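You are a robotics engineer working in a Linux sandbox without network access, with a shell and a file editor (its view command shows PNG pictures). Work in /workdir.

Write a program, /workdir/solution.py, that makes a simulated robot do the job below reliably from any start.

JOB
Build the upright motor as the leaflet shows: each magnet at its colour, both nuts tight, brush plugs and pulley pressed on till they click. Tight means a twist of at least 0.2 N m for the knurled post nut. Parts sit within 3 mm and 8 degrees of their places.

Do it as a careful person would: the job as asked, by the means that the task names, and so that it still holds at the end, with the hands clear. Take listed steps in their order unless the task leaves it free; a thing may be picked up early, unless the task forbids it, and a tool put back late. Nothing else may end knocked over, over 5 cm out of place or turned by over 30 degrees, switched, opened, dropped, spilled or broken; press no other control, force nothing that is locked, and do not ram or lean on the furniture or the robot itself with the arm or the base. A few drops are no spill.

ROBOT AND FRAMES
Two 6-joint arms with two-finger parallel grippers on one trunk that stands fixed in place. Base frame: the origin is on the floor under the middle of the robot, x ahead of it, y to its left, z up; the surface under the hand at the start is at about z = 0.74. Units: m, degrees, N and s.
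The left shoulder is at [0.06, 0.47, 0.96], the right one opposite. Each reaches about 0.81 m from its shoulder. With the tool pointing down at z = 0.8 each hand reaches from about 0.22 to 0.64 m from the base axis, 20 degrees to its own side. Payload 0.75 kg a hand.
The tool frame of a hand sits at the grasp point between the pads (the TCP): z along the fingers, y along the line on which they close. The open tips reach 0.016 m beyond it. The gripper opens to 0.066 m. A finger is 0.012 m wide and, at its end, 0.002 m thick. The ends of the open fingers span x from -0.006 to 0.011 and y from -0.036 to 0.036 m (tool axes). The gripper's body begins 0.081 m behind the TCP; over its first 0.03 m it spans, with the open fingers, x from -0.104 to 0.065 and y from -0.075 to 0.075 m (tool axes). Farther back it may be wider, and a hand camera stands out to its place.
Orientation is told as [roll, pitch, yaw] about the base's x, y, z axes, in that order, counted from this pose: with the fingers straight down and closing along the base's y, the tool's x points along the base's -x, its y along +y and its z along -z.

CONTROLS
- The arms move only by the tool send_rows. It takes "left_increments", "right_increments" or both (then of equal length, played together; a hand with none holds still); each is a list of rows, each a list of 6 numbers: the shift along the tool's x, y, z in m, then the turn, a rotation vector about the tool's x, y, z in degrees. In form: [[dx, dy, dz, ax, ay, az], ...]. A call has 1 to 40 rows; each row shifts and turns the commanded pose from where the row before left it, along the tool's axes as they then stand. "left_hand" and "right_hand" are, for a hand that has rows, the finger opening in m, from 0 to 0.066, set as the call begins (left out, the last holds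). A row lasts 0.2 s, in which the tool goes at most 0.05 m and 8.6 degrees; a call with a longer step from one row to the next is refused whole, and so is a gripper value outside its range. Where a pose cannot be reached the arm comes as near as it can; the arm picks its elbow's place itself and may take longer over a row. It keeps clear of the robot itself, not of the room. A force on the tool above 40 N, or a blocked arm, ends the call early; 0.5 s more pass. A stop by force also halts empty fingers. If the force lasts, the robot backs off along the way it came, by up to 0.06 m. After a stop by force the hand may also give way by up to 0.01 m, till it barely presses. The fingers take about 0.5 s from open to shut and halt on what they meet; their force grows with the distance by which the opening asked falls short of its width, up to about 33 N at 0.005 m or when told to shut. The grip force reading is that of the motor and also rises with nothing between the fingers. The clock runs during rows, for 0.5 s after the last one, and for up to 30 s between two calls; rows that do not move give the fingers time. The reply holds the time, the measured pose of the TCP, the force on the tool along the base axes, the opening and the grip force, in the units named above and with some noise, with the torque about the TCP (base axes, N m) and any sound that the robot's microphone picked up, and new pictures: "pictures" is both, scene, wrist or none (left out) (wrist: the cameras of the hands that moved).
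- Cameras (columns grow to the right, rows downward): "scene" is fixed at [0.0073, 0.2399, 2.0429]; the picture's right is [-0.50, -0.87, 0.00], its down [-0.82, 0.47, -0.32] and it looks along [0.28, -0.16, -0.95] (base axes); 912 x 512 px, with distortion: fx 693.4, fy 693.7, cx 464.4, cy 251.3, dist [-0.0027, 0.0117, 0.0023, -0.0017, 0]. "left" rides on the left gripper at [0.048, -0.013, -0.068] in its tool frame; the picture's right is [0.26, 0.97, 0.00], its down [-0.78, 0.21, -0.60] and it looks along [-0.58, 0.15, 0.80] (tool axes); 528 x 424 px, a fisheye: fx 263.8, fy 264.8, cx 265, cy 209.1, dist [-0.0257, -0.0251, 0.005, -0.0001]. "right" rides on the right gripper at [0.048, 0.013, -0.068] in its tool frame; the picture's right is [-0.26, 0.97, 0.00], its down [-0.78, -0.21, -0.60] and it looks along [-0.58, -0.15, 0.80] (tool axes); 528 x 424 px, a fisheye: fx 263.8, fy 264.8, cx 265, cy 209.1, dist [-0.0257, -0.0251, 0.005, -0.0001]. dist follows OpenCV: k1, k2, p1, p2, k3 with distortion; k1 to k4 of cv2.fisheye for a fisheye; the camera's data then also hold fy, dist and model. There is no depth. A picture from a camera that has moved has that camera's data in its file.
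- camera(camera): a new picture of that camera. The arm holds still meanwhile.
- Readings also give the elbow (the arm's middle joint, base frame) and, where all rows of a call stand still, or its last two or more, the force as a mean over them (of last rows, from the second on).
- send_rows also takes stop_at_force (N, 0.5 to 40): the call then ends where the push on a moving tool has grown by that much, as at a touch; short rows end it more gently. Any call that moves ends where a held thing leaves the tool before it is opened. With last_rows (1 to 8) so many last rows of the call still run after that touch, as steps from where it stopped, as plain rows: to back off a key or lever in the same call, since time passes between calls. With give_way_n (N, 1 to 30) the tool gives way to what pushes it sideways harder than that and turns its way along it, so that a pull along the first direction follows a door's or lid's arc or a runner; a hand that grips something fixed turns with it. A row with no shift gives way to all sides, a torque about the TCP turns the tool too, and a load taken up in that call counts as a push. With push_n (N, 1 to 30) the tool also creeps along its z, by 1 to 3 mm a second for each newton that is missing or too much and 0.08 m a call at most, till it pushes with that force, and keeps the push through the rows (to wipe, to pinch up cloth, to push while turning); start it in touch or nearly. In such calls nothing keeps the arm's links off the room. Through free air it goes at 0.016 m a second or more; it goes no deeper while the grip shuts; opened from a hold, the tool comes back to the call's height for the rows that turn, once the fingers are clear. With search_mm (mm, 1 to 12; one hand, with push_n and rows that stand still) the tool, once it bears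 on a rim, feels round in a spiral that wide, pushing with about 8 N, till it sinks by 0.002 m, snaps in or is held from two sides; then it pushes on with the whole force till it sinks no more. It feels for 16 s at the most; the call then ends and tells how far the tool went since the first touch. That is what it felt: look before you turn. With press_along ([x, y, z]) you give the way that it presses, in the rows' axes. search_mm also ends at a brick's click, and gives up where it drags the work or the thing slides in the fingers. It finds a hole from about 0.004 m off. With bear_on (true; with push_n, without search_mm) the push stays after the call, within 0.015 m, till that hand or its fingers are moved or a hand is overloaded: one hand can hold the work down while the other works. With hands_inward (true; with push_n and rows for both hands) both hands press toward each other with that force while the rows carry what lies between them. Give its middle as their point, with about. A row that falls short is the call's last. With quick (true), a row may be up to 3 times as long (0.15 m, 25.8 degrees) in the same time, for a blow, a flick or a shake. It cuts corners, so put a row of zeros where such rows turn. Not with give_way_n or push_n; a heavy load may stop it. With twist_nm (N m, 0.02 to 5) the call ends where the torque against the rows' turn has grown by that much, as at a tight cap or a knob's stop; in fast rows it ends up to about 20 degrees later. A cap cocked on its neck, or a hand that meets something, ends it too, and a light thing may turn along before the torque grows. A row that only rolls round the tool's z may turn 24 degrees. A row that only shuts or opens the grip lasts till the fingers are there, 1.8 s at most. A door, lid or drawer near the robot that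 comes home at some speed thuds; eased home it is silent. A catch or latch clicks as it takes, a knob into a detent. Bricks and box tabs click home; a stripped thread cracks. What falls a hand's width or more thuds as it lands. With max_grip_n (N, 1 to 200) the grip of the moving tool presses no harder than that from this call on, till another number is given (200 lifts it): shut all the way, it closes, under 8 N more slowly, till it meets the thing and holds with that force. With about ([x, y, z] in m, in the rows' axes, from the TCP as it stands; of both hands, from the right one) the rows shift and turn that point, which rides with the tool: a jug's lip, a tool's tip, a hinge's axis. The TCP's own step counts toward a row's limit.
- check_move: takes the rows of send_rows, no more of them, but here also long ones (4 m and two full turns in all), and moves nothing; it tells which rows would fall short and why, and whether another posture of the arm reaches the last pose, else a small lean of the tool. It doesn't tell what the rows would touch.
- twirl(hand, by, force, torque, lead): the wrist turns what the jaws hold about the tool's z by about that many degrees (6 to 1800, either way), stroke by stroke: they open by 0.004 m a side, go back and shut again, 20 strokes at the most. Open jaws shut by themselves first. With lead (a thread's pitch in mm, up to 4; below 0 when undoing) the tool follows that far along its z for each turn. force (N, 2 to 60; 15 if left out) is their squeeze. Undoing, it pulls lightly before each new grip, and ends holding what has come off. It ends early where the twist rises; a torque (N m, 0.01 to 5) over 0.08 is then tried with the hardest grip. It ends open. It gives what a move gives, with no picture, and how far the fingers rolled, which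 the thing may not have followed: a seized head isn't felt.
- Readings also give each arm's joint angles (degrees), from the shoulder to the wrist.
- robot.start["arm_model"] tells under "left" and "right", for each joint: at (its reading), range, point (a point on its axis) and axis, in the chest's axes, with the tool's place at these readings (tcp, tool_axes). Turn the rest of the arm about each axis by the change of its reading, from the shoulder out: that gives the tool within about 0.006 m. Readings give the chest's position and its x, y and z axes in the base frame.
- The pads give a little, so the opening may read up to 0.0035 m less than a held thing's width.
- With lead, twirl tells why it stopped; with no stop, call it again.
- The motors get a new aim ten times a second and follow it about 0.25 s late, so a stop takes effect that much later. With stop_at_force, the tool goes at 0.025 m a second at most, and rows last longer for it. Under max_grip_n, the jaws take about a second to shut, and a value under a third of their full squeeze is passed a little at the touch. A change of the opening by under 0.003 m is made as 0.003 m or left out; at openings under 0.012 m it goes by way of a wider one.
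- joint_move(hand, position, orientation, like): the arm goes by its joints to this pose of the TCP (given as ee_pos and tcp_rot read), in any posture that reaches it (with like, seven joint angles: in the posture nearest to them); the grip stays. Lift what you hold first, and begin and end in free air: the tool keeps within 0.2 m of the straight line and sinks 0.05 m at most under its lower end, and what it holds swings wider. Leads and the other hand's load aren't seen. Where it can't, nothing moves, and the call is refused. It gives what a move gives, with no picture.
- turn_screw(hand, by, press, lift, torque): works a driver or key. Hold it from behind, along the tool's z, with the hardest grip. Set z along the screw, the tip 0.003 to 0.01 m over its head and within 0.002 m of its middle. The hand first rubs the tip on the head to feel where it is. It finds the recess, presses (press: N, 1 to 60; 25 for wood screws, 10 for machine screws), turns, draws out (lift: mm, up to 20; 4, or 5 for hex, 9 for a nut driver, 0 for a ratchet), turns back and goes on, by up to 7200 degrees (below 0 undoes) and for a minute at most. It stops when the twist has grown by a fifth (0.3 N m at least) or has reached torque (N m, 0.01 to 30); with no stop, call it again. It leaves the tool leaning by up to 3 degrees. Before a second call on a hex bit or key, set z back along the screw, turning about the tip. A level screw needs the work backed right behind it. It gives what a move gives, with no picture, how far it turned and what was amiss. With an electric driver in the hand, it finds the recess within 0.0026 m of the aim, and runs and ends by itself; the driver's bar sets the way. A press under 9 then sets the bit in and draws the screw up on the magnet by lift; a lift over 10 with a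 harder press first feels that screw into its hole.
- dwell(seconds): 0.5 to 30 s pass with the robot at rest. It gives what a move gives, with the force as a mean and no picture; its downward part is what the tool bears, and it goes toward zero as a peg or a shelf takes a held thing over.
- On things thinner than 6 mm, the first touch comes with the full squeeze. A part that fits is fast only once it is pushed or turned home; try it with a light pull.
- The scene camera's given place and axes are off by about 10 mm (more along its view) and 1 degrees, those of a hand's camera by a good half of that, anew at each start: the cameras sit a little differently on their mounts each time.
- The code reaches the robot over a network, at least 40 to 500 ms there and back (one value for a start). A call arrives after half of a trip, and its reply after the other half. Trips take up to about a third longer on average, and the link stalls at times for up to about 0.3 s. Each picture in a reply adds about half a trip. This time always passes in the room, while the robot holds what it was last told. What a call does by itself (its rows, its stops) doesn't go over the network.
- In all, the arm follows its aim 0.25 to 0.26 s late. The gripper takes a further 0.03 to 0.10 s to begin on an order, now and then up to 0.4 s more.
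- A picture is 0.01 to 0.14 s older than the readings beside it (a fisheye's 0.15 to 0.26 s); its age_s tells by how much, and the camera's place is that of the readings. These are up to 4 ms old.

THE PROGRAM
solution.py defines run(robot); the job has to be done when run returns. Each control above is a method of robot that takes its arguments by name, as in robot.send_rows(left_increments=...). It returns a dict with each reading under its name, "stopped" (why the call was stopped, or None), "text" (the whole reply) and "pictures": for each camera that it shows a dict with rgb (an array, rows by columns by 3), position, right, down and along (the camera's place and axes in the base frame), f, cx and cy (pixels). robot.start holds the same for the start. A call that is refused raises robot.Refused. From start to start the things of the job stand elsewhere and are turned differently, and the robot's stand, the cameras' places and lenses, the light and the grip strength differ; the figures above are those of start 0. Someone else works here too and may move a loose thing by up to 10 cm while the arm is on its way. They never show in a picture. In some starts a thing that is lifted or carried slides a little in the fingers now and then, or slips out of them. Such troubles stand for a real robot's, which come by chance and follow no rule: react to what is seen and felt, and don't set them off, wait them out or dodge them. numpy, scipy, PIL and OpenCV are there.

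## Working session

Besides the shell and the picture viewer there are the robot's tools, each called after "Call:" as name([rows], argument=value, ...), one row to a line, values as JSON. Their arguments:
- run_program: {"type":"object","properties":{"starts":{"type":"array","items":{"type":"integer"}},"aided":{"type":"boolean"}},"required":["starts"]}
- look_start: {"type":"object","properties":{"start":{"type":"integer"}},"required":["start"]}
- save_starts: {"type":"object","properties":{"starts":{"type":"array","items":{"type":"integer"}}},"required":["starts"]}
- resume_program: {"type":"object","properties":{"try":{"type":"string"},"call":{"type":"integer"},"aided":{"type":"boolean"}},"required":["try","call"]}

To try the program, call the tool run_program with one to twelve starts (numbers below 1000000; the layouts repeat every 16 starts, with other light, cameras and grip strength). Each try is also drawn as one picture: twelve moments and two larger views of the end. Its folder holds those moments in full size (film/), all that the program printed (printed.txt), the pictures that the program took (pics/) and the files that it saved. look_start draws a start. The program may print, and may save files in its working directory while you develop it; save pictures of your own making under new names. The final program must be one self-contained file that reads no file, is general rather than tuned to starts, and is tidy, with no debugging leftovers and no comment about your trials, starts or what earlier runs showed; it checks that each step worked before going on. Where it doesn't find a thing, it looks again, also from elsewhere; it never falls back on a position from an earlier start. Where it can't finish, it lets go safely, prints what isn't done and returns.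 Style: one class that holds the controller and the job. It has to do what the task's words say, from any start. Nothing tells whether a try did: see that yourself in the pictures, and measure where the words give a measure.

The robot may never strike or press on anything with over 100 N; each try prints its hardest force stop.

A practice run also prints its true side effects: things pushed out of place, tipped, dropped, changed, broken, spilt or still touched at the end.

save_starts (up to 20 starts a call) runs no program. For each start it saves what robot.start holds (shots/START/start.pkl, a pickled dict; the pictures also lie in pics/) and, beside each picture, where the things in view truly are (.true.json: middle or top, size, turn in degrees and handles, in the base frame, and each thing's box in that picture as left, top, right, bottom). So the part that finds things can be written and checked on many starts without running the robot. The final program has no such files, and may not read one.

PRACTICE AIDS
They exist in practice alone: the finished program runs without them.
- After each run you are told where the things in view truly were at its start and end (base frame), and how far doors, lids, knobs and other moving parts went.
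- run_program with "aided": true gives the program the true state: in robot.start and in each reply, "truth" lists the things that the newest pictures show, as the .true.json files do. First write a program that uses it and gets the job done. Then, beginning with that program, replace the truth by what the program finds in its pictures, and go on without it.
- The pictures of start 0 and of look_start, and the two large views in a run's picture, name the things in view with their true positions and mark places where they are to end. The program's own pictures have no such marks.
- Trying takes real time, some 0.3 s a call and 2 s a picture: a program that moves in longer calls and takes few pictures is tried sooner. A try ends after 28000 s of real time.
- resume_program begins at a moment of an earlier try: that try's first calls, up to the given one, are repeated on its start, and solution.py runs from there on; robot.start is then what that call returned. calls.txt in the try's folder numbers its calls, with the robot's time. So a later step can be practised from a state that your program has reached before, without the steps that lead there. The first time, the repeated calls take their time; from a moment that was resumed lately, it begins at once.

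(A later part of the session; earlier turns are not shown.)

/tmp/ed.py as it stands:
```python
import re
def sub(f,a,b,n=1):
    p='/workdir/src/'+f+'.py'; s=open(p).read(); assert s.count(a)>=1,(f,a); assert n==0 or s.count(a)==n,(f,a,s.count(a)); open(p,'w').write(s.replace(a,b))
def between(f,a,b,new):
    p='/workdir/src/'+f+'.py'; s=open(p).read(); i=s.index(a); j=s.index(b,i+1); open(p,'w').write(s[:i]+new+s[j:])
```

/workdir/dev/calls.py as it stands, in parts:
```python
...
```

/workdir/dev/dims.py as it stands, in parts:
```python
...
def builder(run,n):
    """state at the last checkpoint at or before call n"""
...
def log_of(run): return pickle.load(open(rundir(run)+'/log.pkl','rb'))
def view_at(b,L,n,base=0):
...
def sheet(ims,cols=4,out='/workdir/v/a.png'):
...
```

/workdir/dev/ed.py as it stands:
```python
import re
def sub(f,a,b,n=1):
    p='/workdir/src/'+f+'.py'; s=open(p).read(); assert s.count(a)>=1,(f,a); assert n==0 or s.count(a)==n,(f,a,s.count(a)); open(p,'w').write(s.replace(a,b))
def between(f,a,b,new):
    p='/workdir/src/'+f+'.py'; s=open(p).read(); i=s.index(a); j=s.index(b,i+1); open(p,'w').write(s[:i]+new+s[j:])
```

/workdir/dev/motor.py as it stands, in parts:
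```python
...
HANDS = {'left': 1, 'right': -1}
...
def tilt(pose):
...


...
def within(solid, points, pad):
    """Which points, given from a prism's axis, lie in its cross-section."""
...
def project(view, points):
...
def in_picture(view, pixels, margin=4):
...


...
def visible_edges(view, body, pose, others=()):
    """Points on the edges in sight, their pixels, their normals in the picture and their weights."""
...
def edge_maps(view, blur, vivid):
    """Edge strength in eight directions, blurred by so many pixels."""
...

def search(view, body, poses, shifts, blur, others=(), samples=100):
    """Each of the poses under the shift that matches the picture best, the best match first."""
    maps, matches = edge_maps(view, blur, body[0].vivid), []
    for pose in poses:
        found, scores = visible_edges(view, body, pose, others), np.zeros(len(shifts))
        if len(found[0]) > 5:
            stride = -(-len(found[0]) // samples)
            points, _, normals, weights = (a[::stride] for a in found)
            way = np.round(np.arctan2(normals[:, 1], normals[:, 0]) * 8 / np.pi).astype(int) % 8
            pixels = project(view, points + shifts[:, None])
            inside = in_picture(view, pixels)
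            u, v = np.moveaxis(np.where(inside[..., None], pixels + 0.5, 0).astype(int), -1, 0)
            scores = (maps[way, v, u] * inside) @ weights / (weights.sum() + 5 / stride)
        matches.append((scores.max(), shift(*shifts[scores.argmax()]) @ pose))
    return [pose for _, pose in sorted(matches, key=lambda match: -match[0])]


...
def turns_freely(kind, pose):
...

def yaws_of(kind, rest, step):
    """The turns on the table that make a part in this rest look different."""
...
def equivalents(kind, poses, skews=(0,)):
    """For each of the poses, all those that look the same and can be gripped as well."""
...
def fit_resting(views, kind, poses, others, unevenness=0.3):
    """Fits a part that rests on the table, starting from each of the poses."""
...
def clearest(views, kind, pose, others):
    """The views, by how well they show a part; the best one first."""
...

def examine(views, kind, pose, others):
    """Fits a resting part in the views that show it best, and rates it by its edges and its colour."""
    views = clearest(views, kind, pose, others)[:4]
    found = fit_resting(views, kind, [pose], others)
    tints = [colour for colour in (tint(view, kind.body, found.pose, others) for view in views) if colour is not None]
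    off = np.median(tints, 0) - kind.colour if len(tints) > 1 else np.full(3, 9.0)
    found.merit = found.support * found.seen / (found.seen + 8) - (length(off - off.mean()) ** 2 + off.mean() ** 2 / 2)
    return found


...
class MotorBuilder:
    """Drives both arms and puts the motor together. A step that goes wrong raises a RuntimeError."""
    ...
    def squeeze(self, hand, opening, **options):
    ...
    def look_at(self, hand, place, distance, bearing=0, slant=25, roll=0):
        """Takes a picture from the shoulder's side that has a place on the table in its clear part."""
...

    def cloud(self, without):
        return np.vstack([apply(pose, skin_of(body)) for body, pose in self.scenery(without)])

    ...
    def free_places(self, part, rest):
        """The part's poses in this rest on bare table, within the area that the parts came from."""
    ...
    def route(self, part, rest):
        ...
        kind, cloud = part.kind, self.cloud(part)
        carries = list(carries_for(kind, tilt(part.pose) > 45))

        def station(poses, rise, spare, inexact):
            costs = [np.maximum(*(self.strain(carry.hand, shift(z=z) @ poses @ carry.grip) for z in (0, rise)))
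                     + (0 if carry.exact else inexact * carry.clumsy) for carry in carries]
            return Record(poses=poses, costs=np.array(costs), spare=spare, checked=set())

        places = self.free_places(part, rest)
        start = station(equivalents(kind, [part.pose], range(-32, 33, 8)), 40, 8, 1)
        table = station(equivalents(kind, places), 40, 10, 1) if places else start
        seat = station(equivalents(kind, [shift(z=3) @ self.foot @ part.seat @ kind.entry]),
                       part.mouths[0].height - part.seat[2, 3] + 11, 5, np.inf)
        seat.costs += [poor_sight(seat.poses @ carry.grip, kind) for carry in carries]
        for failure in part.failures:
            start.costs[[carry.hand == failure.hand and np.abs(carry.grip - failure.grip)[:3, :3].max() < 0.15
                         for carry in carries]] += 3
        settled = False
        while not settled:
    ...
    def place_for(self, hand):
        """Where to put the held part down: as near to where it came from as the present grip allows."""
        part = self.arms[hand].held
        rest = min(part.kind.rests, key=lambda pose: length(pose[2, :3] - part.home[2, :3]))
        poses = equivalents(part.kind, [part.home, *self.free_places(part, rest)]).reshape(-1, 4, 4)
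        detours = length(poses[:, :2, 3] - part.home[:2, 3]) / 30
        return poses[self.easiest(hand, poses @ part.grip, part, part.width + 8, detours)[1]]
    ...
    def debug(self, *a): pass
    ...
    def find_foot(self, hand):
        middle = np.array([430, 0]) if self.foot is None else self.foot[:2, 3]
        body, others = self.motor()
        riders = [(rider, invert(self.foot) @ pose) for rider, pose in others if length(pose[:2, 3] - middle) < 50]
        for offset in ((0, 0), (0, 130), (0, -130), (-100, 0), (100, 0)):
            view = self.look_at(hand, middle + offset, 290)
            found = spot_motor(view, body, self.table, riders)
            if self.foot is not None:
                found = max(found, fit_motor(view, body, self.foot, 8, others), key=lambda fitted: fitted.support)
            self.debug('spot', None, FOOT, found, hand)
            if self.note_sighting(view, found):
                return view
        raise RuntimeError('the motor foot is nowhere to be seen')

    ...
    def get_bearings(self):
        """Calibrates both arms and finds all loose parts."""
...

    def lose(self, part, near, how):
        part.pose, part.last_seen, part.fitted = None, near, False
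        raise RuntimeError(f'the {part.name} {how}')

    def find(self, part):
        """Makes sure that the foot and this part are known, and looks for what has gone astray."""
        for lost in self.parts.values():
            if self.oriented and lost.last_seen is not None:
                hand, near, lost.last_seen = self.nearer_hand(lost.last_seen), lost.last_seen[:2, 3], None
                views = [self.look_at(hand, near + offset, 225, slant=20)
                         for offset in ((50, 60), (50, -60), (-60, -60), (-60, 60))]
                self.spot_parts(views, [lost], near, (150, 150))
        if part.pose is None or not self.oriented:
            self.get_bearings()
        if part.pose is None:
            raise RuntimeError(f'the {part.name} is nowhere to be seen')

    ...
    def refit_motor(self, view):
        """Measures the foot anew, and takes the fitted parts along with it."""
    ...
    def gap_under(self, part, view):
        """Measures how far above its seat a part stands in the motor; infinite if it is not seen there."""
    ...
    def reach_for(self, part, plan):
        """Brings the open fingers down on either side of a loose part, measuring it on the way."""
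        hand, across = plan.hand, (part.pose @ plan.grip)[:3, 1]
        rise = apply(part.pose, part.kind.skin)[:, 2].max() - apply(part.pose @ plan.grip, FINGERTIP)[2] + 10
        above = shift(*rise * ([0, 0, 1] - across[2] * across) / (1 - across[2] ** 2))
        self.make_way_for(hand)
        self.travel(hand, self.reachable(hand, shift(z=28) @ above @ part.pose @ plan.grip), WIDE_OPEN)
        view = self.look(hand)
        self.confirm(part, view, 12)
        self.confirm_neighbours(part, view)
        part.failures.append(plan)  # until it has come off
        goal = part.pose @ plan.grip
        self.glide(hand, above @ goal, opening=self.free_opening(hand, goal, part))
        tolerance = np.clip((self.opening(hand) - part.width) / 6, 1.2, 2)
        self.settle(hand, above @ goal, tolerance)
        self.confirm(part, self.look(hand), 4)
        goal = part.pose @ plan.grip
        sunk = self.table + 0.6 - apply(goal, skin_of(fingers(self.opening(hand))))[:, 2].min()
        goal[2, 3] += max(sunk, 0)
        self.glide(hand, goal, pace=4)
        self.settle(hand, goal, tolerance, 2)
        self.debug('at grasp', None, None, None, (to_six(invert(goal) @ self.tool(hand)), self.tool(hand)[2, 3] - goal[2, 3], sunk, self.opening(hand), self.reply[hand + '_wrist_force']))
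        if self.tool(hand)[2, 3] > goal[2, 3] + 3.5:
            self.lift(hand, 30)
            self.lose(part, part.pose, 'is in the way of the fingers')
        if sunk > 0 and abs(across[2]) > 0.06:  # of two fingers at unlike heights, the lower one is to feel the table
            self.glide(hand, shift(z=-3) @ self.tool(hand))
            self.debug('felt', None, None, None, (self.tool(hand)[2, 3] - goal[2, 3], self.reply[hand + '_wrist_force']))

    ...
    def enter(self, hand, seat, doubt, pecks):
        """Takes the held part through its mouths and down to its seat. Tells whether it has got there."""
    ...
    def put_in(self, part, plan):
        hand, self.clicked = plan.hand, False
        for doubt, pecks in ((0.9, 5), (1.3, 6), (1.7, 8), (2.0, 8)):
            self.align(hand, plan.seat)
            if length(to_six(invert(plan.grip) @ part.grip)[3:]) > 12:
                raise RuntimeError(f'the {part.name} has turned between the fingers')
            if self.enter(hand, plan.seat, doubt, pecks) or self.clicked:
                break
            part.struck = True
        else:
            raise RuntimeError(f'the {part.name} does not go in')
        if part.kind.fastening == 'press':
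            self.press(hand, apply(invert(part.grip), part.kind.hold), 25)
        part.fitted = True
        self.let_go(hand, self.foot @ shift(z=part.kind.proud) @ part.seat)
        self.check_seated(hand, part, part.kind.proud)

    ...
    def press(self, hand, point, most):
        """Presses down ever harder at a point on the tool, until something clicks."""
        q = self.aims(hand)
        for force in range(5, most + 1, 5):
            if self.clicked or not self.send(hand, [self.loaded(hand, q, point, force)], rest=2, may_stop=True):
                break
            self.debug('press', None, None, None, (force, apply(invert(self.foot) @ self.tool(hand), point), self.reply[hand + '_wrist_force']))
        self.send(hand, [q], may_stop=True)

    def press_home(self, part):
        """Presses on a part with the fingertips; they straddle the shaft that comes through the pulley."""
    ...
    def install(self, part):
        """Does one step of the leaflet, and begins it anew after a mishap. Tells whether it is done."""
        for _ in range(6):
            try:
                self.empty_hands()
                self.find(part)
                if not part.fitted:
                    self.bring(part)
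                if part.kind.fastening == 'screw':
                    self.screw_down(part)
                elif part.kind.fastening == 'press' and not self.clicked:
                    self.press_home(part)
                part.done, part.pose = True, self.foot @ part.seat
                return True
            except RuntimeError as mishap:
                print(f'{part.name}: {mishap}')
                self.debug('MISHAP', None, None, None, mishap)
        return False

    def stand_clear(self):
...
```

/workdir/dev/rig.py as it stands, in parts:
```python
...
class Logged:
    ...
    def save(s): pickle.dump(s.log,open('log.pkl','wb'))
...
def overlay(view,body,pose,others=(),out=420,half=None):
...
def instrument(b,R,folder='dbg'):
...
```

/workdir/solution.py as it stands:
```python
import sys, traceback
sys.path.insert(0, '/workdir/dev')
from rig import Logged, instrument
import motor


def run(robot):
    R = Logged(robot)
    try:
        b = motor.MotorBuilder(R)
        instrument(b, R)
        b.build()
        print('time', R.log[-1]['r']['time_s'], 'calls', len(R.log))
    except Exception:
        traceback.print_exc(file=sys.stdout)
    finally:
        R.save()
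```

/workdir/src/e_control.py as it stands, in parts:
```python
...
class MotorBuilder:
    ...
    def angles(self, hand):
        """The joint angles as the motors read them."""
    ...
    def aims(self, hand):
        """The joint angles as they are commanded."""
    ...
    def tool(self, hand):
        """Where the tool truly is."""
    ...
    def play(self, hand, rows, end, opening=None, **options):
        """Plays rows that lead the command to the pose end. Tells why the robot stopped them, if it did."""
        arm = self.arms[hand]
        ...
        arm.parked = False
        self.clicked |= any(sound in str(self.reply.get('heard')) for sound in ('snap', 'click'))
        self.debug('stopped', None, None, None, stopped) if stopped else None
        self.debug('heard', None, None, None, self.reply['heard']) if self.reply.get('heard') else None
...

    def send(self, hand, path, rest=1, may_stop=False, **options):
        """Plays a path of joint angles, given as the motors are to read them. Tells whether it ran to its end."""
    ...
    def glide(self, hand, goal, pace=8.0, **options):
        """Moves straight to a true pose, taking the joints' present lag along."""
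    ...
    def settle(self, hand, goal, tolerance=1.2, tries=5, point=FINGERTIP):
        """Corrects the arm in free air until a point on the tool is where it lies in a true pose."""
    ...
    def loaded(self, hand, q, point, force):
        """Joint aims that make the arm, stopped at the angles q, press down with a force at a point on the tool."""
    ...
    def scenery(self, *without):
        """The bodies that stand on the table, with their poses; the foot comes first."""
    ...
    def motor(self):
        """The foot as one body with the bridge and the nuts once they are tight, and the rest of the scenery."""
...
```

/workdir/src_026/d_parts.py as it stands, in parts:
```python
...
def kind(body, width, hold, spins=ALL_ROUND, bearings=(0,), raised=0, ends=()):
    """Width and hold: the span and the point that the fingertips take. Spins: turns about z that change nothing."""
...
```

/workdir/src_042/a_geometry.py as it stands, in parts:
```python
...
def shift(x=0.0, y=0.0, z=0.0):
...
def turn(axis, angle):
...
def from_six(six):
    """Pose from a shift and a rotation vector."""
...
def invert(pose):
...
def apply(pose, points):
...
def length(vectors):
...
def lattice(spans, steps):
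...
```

```bash
cd /workdir; cp -r src src_043; cat > /tmp/e.py <<'E'
from ed import *
sub('e_control',"""        self.clicked |= any(sound in str(self.reply.get('heard')) for sound in ('snap', 'click'))
""","""        heard = str(self.reply.get('heard'))
        self.clicked = (self.clicked or 'snap' in heard or 'click' in heard) and 'pop' not in heard
""")
sub('g_handling','''        """Presses down ever harder at a point on the tool, until something clicks."""
        q = self.aims(hand)
''','''        """Presses down ever harder at a point on the tool until something clicks, then eases off without pulling."""
        q, start = self.aims(hand), self.angles(hand)
''')
sub('g_handling','''        self.send(hand, [q], may_stop=True)

    def press_home''','''        self.send(hand, [self.loaded(hand, q + self.angles(hand) - start, point, 3)], may_stop=True)
        self.debug('eased', None, None, None, (apply(invert(self.foot) @ self.tool(hand), point), self.reply[hand + '_wrist_force']))

    def press_home''')
sub('g_handling','''        self.settle(hand, goal, tolerance, 2)
''','''        if abs(across[2]) < 0.25:
            self.settle(hand, goal, tolerance, 2)
        else:  # the lower finger reaches under the part and would flick it away on the way up
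            self.glide(hand, goal, pace=2)
''')
sub('c_vision','''def search(view, body, poses, shifts, blur, others=(), samples=100):
    """Each of the poses under the shift that matches the picture best, the best match first."""
    maps, matches = edge_maps(view, blur, body[0].vivid), []
    for pose in poses:
        found, scores = visible_edges(view, body, pose, others), np.zeros(len(shifts))
        if len(found[0]) > 5:
            stride = -(-len(found[0]) // samples)
            points, _, normals, weights = (a[::stride] for a in found)
            way = np.round(np.arctan2(normals[:, 1], normals[:, 0]) * 8 / np.pi).astype(int) % 8
            pixels = project(view, points + shifts[:, None])
            inside = in_picture(view, pixels)
            u, v = np.moveaxis(np.where(inside[..., None], pixels + 0.5, 0).astype(int), -1, 0)
            scores = (maps[way, v, u] * inside) @ weights / (weights.sum() + 5 / stride)
        matches.append((scores.max(), shift(*shifts[scores.argmax()]) @ pose))
    return [pose for _, pose in sorted(matches, key=lambda match: -match[0])]
''','''def match_edges(view, maps, body, pose, shifts, others, samples):
    """How well a body's edges match a picture's edge maps under each of the shifts."""
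    found = visible_edges(view, body, pose, others)
    if len(found[0]) < 6:
        return np.zeros(len(shifts))
    stride = -(-len(found[0]) // samples)
    points, _, normals, weights = (a[::stride] for a in found)
    way = np.round(np.arctan2(normals[:, 1], normals[:, 0]) * 8 / np.pi).astype(int) % 8
    pixels = project(view, points + shifts[:, None])
    inside = in_picture(view, pixels)
    u, v = np.moveaxis(np.where(inside[..., None], pixels + 0.5, 0).astype(int), -1, 0)
    return (maps[way, v, u] * inside) @ weights / (weights.sum() + 5 / stride)


def best_first(matches):
    return [pose for _, pose in sorted(matches, key=lambda match: -match[0])]


def search(view, body, poses, shifts, blur, others=(), samples=100):
    """Each of the poses under the shift that matches the picture best, the best match first."""
    maps = edge_maps(view, blur, body[0].vivid)
    scores = [match_edges(view, maps, body, pose, shifts, others, samples) for pose in poses]
    return best_first((score.max(), shift(*shifts[score.argmax()]) @ pose) for score, pose in zip(scores, poses))
''')
sub('d_parts','''def examine(views, kind, pose, others):
    """Fits a resting part in the views that show it best, and rates it by its edges and its colour."""
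    views = clearest(views, kind, pose, others)[:4]
    found = fit_resting(views, kind, [pose], others)
''','''def relief(bodies, points):
    """The heights of upright bodies over points on the table."""
    return np.max([np.where(within(solid, apply(invert(pose), points)[:, :2] - solid.at, -0.5), pose[2, 3] + solid.high, points[:, 2])
                   for body, pose in bodies for solid in body], 0)


def ways_to_perch(views, kind, motor):
    """The poses in which a part that has dropped onto the motor, and lies there at a slant, matches the pictures best."""
    foot, span, spots = motor[0][1], 150, lattice((56, 76), (2, 2)).astype(int)
    heights = relief(motor, apply(foot, lattice((span, span, 0), (1, 1, 1)))).reshape(2 * span + 1, -1) - foot[2, 3]
    maps, matches = [edge_maps(view, 2.0, kind.body[0].vivid) for view in views], []
    slants = [from_six([0, 0, 0, *angles]) for angles in lattice((14, 14, 0), (14, 14, 1))]
    step = min(int(360 / kind.middle.dot(kind.middle) ** 0 / length(kind.skin - kind.middle).max()), 24)
    for rest in kind.rests:
        for yaw, slant in product(yaws_of(kind, rest, step), slants):
            pose = turn('z', yaw) @ slant @ rest
            pose = shift(*-apply(pose, kind.middle)) @ pose
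            skin = apply(pose, kind.skin[::len(kind.skin) // 150 + 1])
            i, j = (spots[:, None] + skin[:, :2].round().astype(int) + span).T
            shifts = np.c_[spots, (heights[i, j] - skin[:, 2:]).max(0)] @ foot[:3, :3].T
            scores = sum(match_edges(view, edges, kind.body, foot @ pose, shifts, (), 50) for view, edges in zip(views, maps))
            matches.append((scores.max(), shift(*shifts[scores.argmax()]) @ foot @ pose))
    return best_first(matches)[:16]


def examine(views, kind, pose, others, perched=False):
    """Fits a loose part in the views that show it best, and rates it by its edges and its colour."""
    views = clearest(views, kind, pose, others)[:4]
    if perched:
        spread = [4, 4, 4, 9, 9, 0.01 if turns_freely(kind, pose) else 9]
        pose = fit(views, kind.body, pose, spread, others, frame=shift(*apply(pose, kind.middle)), reaches=(6, 5, 4, 3, 2)).pose
    found = fit_resting(views, kind, [pose], others)
''')
E
./py /tmp/e.py; ./build; grep -n "def lattice" -A6 src/a_geometry.py; grep -n "rest sup\|spotted\|MISHAP" runs/043_start137/debug.txt | sed -n 14,22p | cut -c1-150; ./py dev/calls.py 043_start137 74 82 | cut -c1-100
```

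```text
78:def lattice(spans, steps):
79-    axes = [np.arange(-(span // step), span // step + 1) * step for span, step in zip(spans, steps)]
80-    return np.stack([a.ravel() for a in np.meshgrid(*axes, indexing='ij')], 1)
81-
82-
83-def forward(shoulder, q):
84-    """Tool pose for the joint angles waist, shoulder, elbow, forearm roll, wrist pitch, wrist roll."""
61:54 rest sup 0.85 n 268 ring [ 0.1   0.13 -0.45 -0.   -0.    0.  ]
74:73 MISHAP the ring is not between the fingers any more
75:82 spotted sup 0.15 n 334 ring 0.06 [ 73.89 100.13  16.43] 0.0
76:82 spotted sup 0.25 n 364 ring 0.17 [-56.56  -9.04  28.92] 90.0
122:128 spotted sup 0.19 n 589 ring 0.15 [-173.27   67.8    16.44] 0.0
123:128 spotted sup 0.68 n 665 parts block 0.67 [139.24 -96.11  10.7 ] 0.0
124:128 spotted sup 0.79 n 904 armature 0.78 [ -88.54 -136.62   48.61] 0.0
125:128 spotted sup 0.90 n 651 bridge 0.89 [124.56 101.9    2.99] 0.0
126:128 spotted sup 0.77 n 444 pulley 0.74 [ -16.9  -154.02    6.48] 0.0
74 r 6 {} tip [ -4.4  -3.5 123.9] lean 13 q [ 44  33  78   4  56 -16] w 62.9 F [ 0  0 -4]  
75 r 14 {'hand': 0.066} tip [ 28.3   6.4 142.8] lean 6 q [44 43 55 -1 74  2] w 65.9 F [-2 -2  1]  
76 r 1 {'pictures': 'wrist'} tip [ 28.3   6.5 142.8] lean 6 q [44 43 55 -1 74  2] w 65.9 F [-2 -2  0
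77 r 12 {'hand': 0.066} tip [ 32.2 -95.7 134.7] lean 1 q [35 35 71 -2 73  2] w 65.9 F [ 7  5 -1]  
78 r 1 {'pictures': 'wrist'} tip [ 32.2 -95.7 134.7] lean 1 q [35 35 71 -2 73  2] w 65.9 F [ 7  4 -1
79 r 16 {'hand': 0.066} tip [ -70.2 -100.1  137.4] lean 0 q [43 19 96 -2 63  3] w 65.9 F [5 6 0]  
80 r 1 {'pictures': 'wrist'} tip [ -70.2 -100.1  137.4] lean 0 q [43 19 96 -2 63  3] w 65.9 F [ 4  5
81 r 17 {'hand': 0.066} tip [-65.7  14.9 143.2] lean 0 q [52 35 69 -2 74  3] w 65.9 F [-6 -7  0]  
82 r 1 {'pictures': 'wrist'} tip [-65.6  15.1 143.2] lean 0 q [52 35 69 -2 75  3] w 65.9 F [-6 -6 -1
```

```bash
cd /workdir; cat > /tmp/e.py <<'E'
from ed import *
sub('d_parts',"min(int(360 / kind.middle.dot(kind.middle) ** 0 / length(kind.skin - kind.middle).max()), 24)","min(int(400 / length(kind.skin - kind.middle).max()), 24)")
E
./py /tmp/e.py; ./build; cat > dev/perch.py <<'E'
"""perch.py RUN name n: perched search in the four views after call n"""
from dims import *
run,name,n=sys.argv[1],sys.argv[2],int(sys.argv[3]); L=log_of(run); b=builder(run,n); part=b.parts[name]; part.pose=None; part.fitted=False
ns=[i for i in range(n+1,n+30) if L[i]['r'].get('pictures')][:4]; views=[view_at(b,L,i) for i in ns]
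print([((np.array(t['centre'])*1e3).round().tolist(),t['yaw'],t.get('tilt')) for i in ns for t in L[i]['r']['truth'] if name.replace('left ','').replace('right ','') in t['name'] and 'centre' in t and 'size' in t][:2])
motor_=[(body,pose) for body,pose in b.scenery() if length(pose[:2,3]-b.foot[:2,3])<50]
t0=time.time(); poses=ways_to_perch(views,part.kind,motor_); t1=time.time()
R=sorted([(examine(views,part.kind,p,b.scenery(),True),i) for i,p in enumerate(poses)],key=lambda f:-f[0].merit)
for f,i in R[:5]: print(i,'merit %.2f sup %.2f n %.0f'%(f.merit,f.support,f.seen),apply(f.pose,part.kind.middle).round(1),'tilt %.0f'%tilt(f.pose))
print('%.0fs %.0fs'%(t1-t0,time.time()-t1))
sheet([overlay(v,part.kind.body,R[0][0].pose,b.scenery(),330,70) for v in views])
E
./py dev/perch.py 043_start137 ring 73
```

```text
[([468.0, -104.0, 775.0], -75.0, 11), ([572.0, 7.0, 744.0], -50.0, 0)]
0 merit 0.68 sup 0.78 n 634 [ 464.2 -105.3  773.5] tilt 10
3 merit 0.68 sup 0.77 n 630 [ 464.2 -105.3  773.5] tilt 10
2 merit 0.68 sup 0.77 n 634 [ 464.2 -105.3  773.5] tilt 10
1 merit 0.68 sup 0.77 n 629 [ 464.2 -105.3  773.5] tilt 10
5 merit 0.34 sup 0.39 n 527 [ 424.  -101.6  787.7] tilt 88
38s 5s
```

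View /workdir/v/a.png

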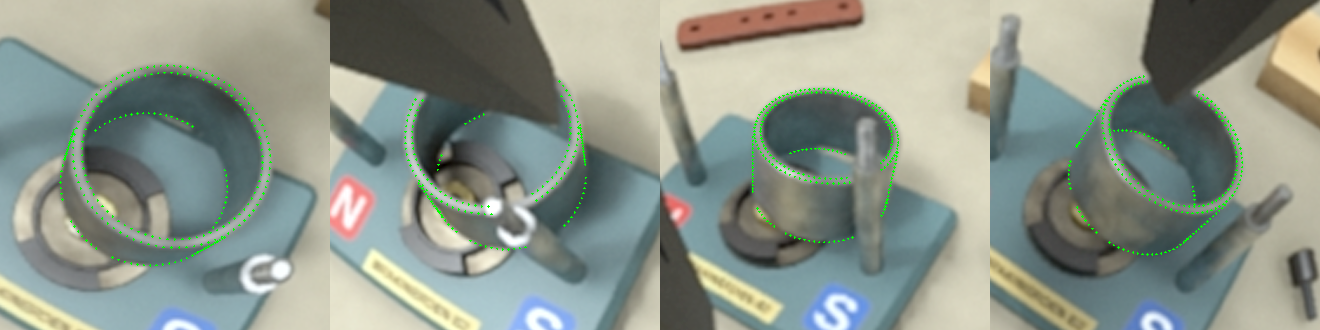

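```bash
cd /workdir; cat > /tmp/e.py <<'E'
from ed import *
sub('f_seeing','''    def lose(self, part, near, how):''','''    def spot_on_motor(self, part):
        """Looks for a part that may have dropped onto the motor, or even into its seat."""
        views = [self.look_at(hand, self.foot[:2, 3], 225, *stance) for hand in HANDS for stance in ((-20, 40), (20, 20))]
        for view in views:
            self.refit_motor(view)
        kind, others = part.kind, self.scenery()
        poses = [shift(z=z) @ self.foot @ part.seat for z in (0, 5, 10)] + ways_to_perch(views, kind, self.riders())
        found = max((examine(views, kind, pose, others, perched=True) for pose in poses), key=lambda rated: rated.merit)
        self.debug('perched', views[1], kind.body, found, (part.name, found.merit, apply(invert(self.foot) @ found.pose, kind.middle), tilt(found.pose)))
        if found.merit > 0.48:
            part.pose = found.pose
            part.fitted = min(self.gap_under(part, view) for view in views) < kind.proud + 2.6

    def lose(self, part, near, how):''')
sub('f_seeing','''        if part.pose is None or not self.oriented:
            self.get_bearings()''','''        if part.pose is None and self.oriented:
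            self.spot_on_motor(part)
        if part.pose is None or not self.oriented:
            self.get_bearings()''')
sub('f_seeing','self.riders())','[(body, pose) for body, pose in others if self.on_motor(pose)])')
sub('f_seeing','''        poses = [shift(z=z) @ self.foot @ part.seat for z in (0, 5, 10)] + ways_to_perch(views, kind, [(body, pose) for body, pose in others if self.on_motor(pose)])
''','''        poses = [shift(z=z) @ self.foot @ part.seat for z in (0, 5, 10)]
        poses += ways_to_perch(views, kind, [(body, pose) for body, pose in others if self.on_motor(pose)])
''')
sub('f_seeing',"for rider, pose in others if length(pose[:2, 3] - middle) < 50]","for rider, pose in others if self.on_motor(pose)]")
sub('e_control','''    def cloud(self, without):''','''    def on_motor(self, pose):
        return (np.abs(invert(self.foot) @ pose)[:2, 3] < (45, 65)).all()

    def cloud(self, without):''')
sub('e_control',"""        poses = equivalents(part.kind, [part.home, *self.free_places(part, rest)]).reshape(-1, 4, 4)
""","""        places = self.free_places(part, rest)
        poses = equivalents(part.kind, places if places and self.on_motor(part.home) else [part.home, *places]).reshape(-1, 4, 4)
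""")
sub('g_handling','''is done."""
        for _ in range(6):''','''is done."""
        self.clicked = False
        for _ in range(6):''')
sub('g_handling',"        hand, self.clicked = plan.hand, False\n","        hand = plan.hand\n")
E
./py /tmp/e.py; ./build; cat > dev/drops2.py <<'E'
"""drops the parts over the motor, once each, and lets the program recover"""
import sys, os, traceback
sys.path.insert(0, '/workdir/dev')
from rig import Logged, instrument, np
import motor as m


def run(robot):
    R = Logged(robot); start = int(os.getcwd().split('start')[-1]); rng = np.random.default_rng(start)
    names = [s[0] for s in m.STEPS]; first = {0: 0, 1: 1, 2: 3, 3: 4, 4: 6, 5: 8}[start % 6]; todo = set(names[first:first + 4])
    try:
        b = m.MotorBuilder(R); instrument(b, R); enter = b.enter

        def dropping(hand, seat, doubt, pecks):
            part = b.arms[hand].held
            if part.name not in todo: return enter(hand, seat, doubt, pecks)
            todo.remove(part.name); off = np.r_[rng.normal(0, 1.8, 2), rng.uniform(3, 25)]
            b.glide(hand, m.shift(*off) @ b.tool(hand)); b.debug('DROP', None, None, None, (part.name, off))
            b.arms[hand].held = None; b.squeeze(hand, min(part.width + 5, 66)); b.send(hand, [], rest=3)
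            b.lose(part, b.tool(hand), 'was dropped on purpose')
        b.enter = dropping
        for name in names[:first + 4]:
            if not b.install(b.parts[name]): print(name, 'FAILED'); break
            b.debug('DONE', None, None, None, name)
        b.stand_clear()
        print('time', R.log[-1]['r']['time_s'], 'calls', len(R.log))
    except Exception:
        traceback.print_exc(file=sys.stdout)
    finally:
        R.save()
E
cat dev/fake.py | head -60; (time ./py dev/fake.py 6) 2>&1 | tail -8
```

```text
"""kinematic stand-in for the robot, to catch Python errors: ./py dev/fake.py START"""
from rig import *
import motor as m, sys, runpy, tempfile
class Ideal:
    class Refused(Exception): pass
    def __init__(s,n):
        s.start=pickle.load(open(f'/workdir/shots/{n}/start.pkl','rb')); s.start['truth']=layout(n); s.b=m.MotorBuilder(s); s.pose={h:s.b.reading(h) for h in m.HANDS}; s.w={h:.066 for h in m.HANDS}; s.t=0; s.n=0; s.twists=0; s.width=0
    def send_rows(s,**k):
        r=dict(s.start); r['stopped']=None; r['text']='x'; s.n+=1
        for h in m.HANDS:
            rows=k.get(h+'_increments')
            if rows is not None:
                assert 1<=len(rows)<=40,len(rows); s.t+=.2*len(rows)+.8
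                for row in rows:
                    row=np.array(row,float); assert m.length(row[:3])<=.05 and (m.length(row[3:])<=8.6 or (not row[:5].any() and abs(row[5])<=24)),row
                    s.pose[h]=s.pose[h]@m.from_six(row*[1e3,1e3,1e3,1,1,1])
                    if m.length(m.apply(s.pose[h],[0,0,-m.WRIST_TO_TCP])-s.b.arms[h].shoulder)>602: print('REACH',s.n)
                    q=m.joints(s.b.arms[h].shoulder,s.pose[h])
                    if abs(q[5])>178 or q[4]<10 or q[4]>125 or abs(q[3])>170: print('JOINT',s.n,q)
            if h+'_hand' in k: assert 0<=k[h+'_hand']<=.066; s.w[h]=k[h+'_hand'] or s.width/1e3
            r[h+'_ee_pos']=s.pose[h][:3,3]/1e3; r[h+'_tcp_rot']=m.Rotation.from_matrix((s.pose[h]@m.POINTING_DOWN)[:3,:3]).as_euler('xyz',degrees=True); r[h+'_gripper_width']=s.w[h]
        if k.get("twist_nm",.1)!=.1:
            s.twists+=1
            if s.twists%3==0 or k['twist_nm']>.2: r['stopped']='the torque grew'
        s.hard=k.get('max_grip_n',s.hard)
        for h in m.HANDS: r[h+'_torque']=[0,0,.1+.35*(s.w[h]<.03 and s.hard==200)]
        r['time_s']=s.t
        if s.click: r['heard']='snap'; s.click=False
        return r
    click=False; hard=0
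if __name__=='__main__':
    n=int(sys.argv[1]); foot=true_pose([t for t in layout(n) if 'foot' in t['name']][0])
    ok=lambda pose:m.Record(pose=pose,support=.9,seen=200.)
    m.fit=lambda views,body,pose,*a,**k:ok(k.get('prior') if k.get('prior') is not None else pose); m.search=lambda view,body,poses,*a,**k:[poses[len(poses)//2]]; m.spot_motor=lambda *a:ok(foot)
    m.locate_camera=lambda picture,nominal,opening:nominal
    R=Ideal(n); B=m.MotorBuilder
    B.spot_parts=lambda b,*a:fill(b,layout(n))
    def hook(name,f):
        old=getattr(B,name); setattr(B,name,lambda b,*a,**k:(f(b,*a),old(b,*a,**k))[1])
    hook('pick',lambda b,p,plan:setattr(R,'width',plan.width-1)); hook('press',lambda b,*a:setattr(R,'click',True))
    os.chdir(tempfile.mkdtemp()); Logged.save=lambda s:None; import rig; rig.overlay=lambda *a,**k:np.zeros((8,8,3),np.uint8)
    runpy.run_path('/workdir/dev/'+(sys.argv[2:]+['wrapper'])[0]+'.py')['run'](R); print('calls',R.n,'time',round(R.t),os.getcwd())
The motor is built.
time 947.400000000002 calls 389
calls 388 time 947 /tmp/tmpx_9ux5rh

real	0m16.644s
user	0m15.880s
sys	0m0.310s
```

```bash
cd /workdir
cp dev/drops2.py solution.py
```

```text
(no output)
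```

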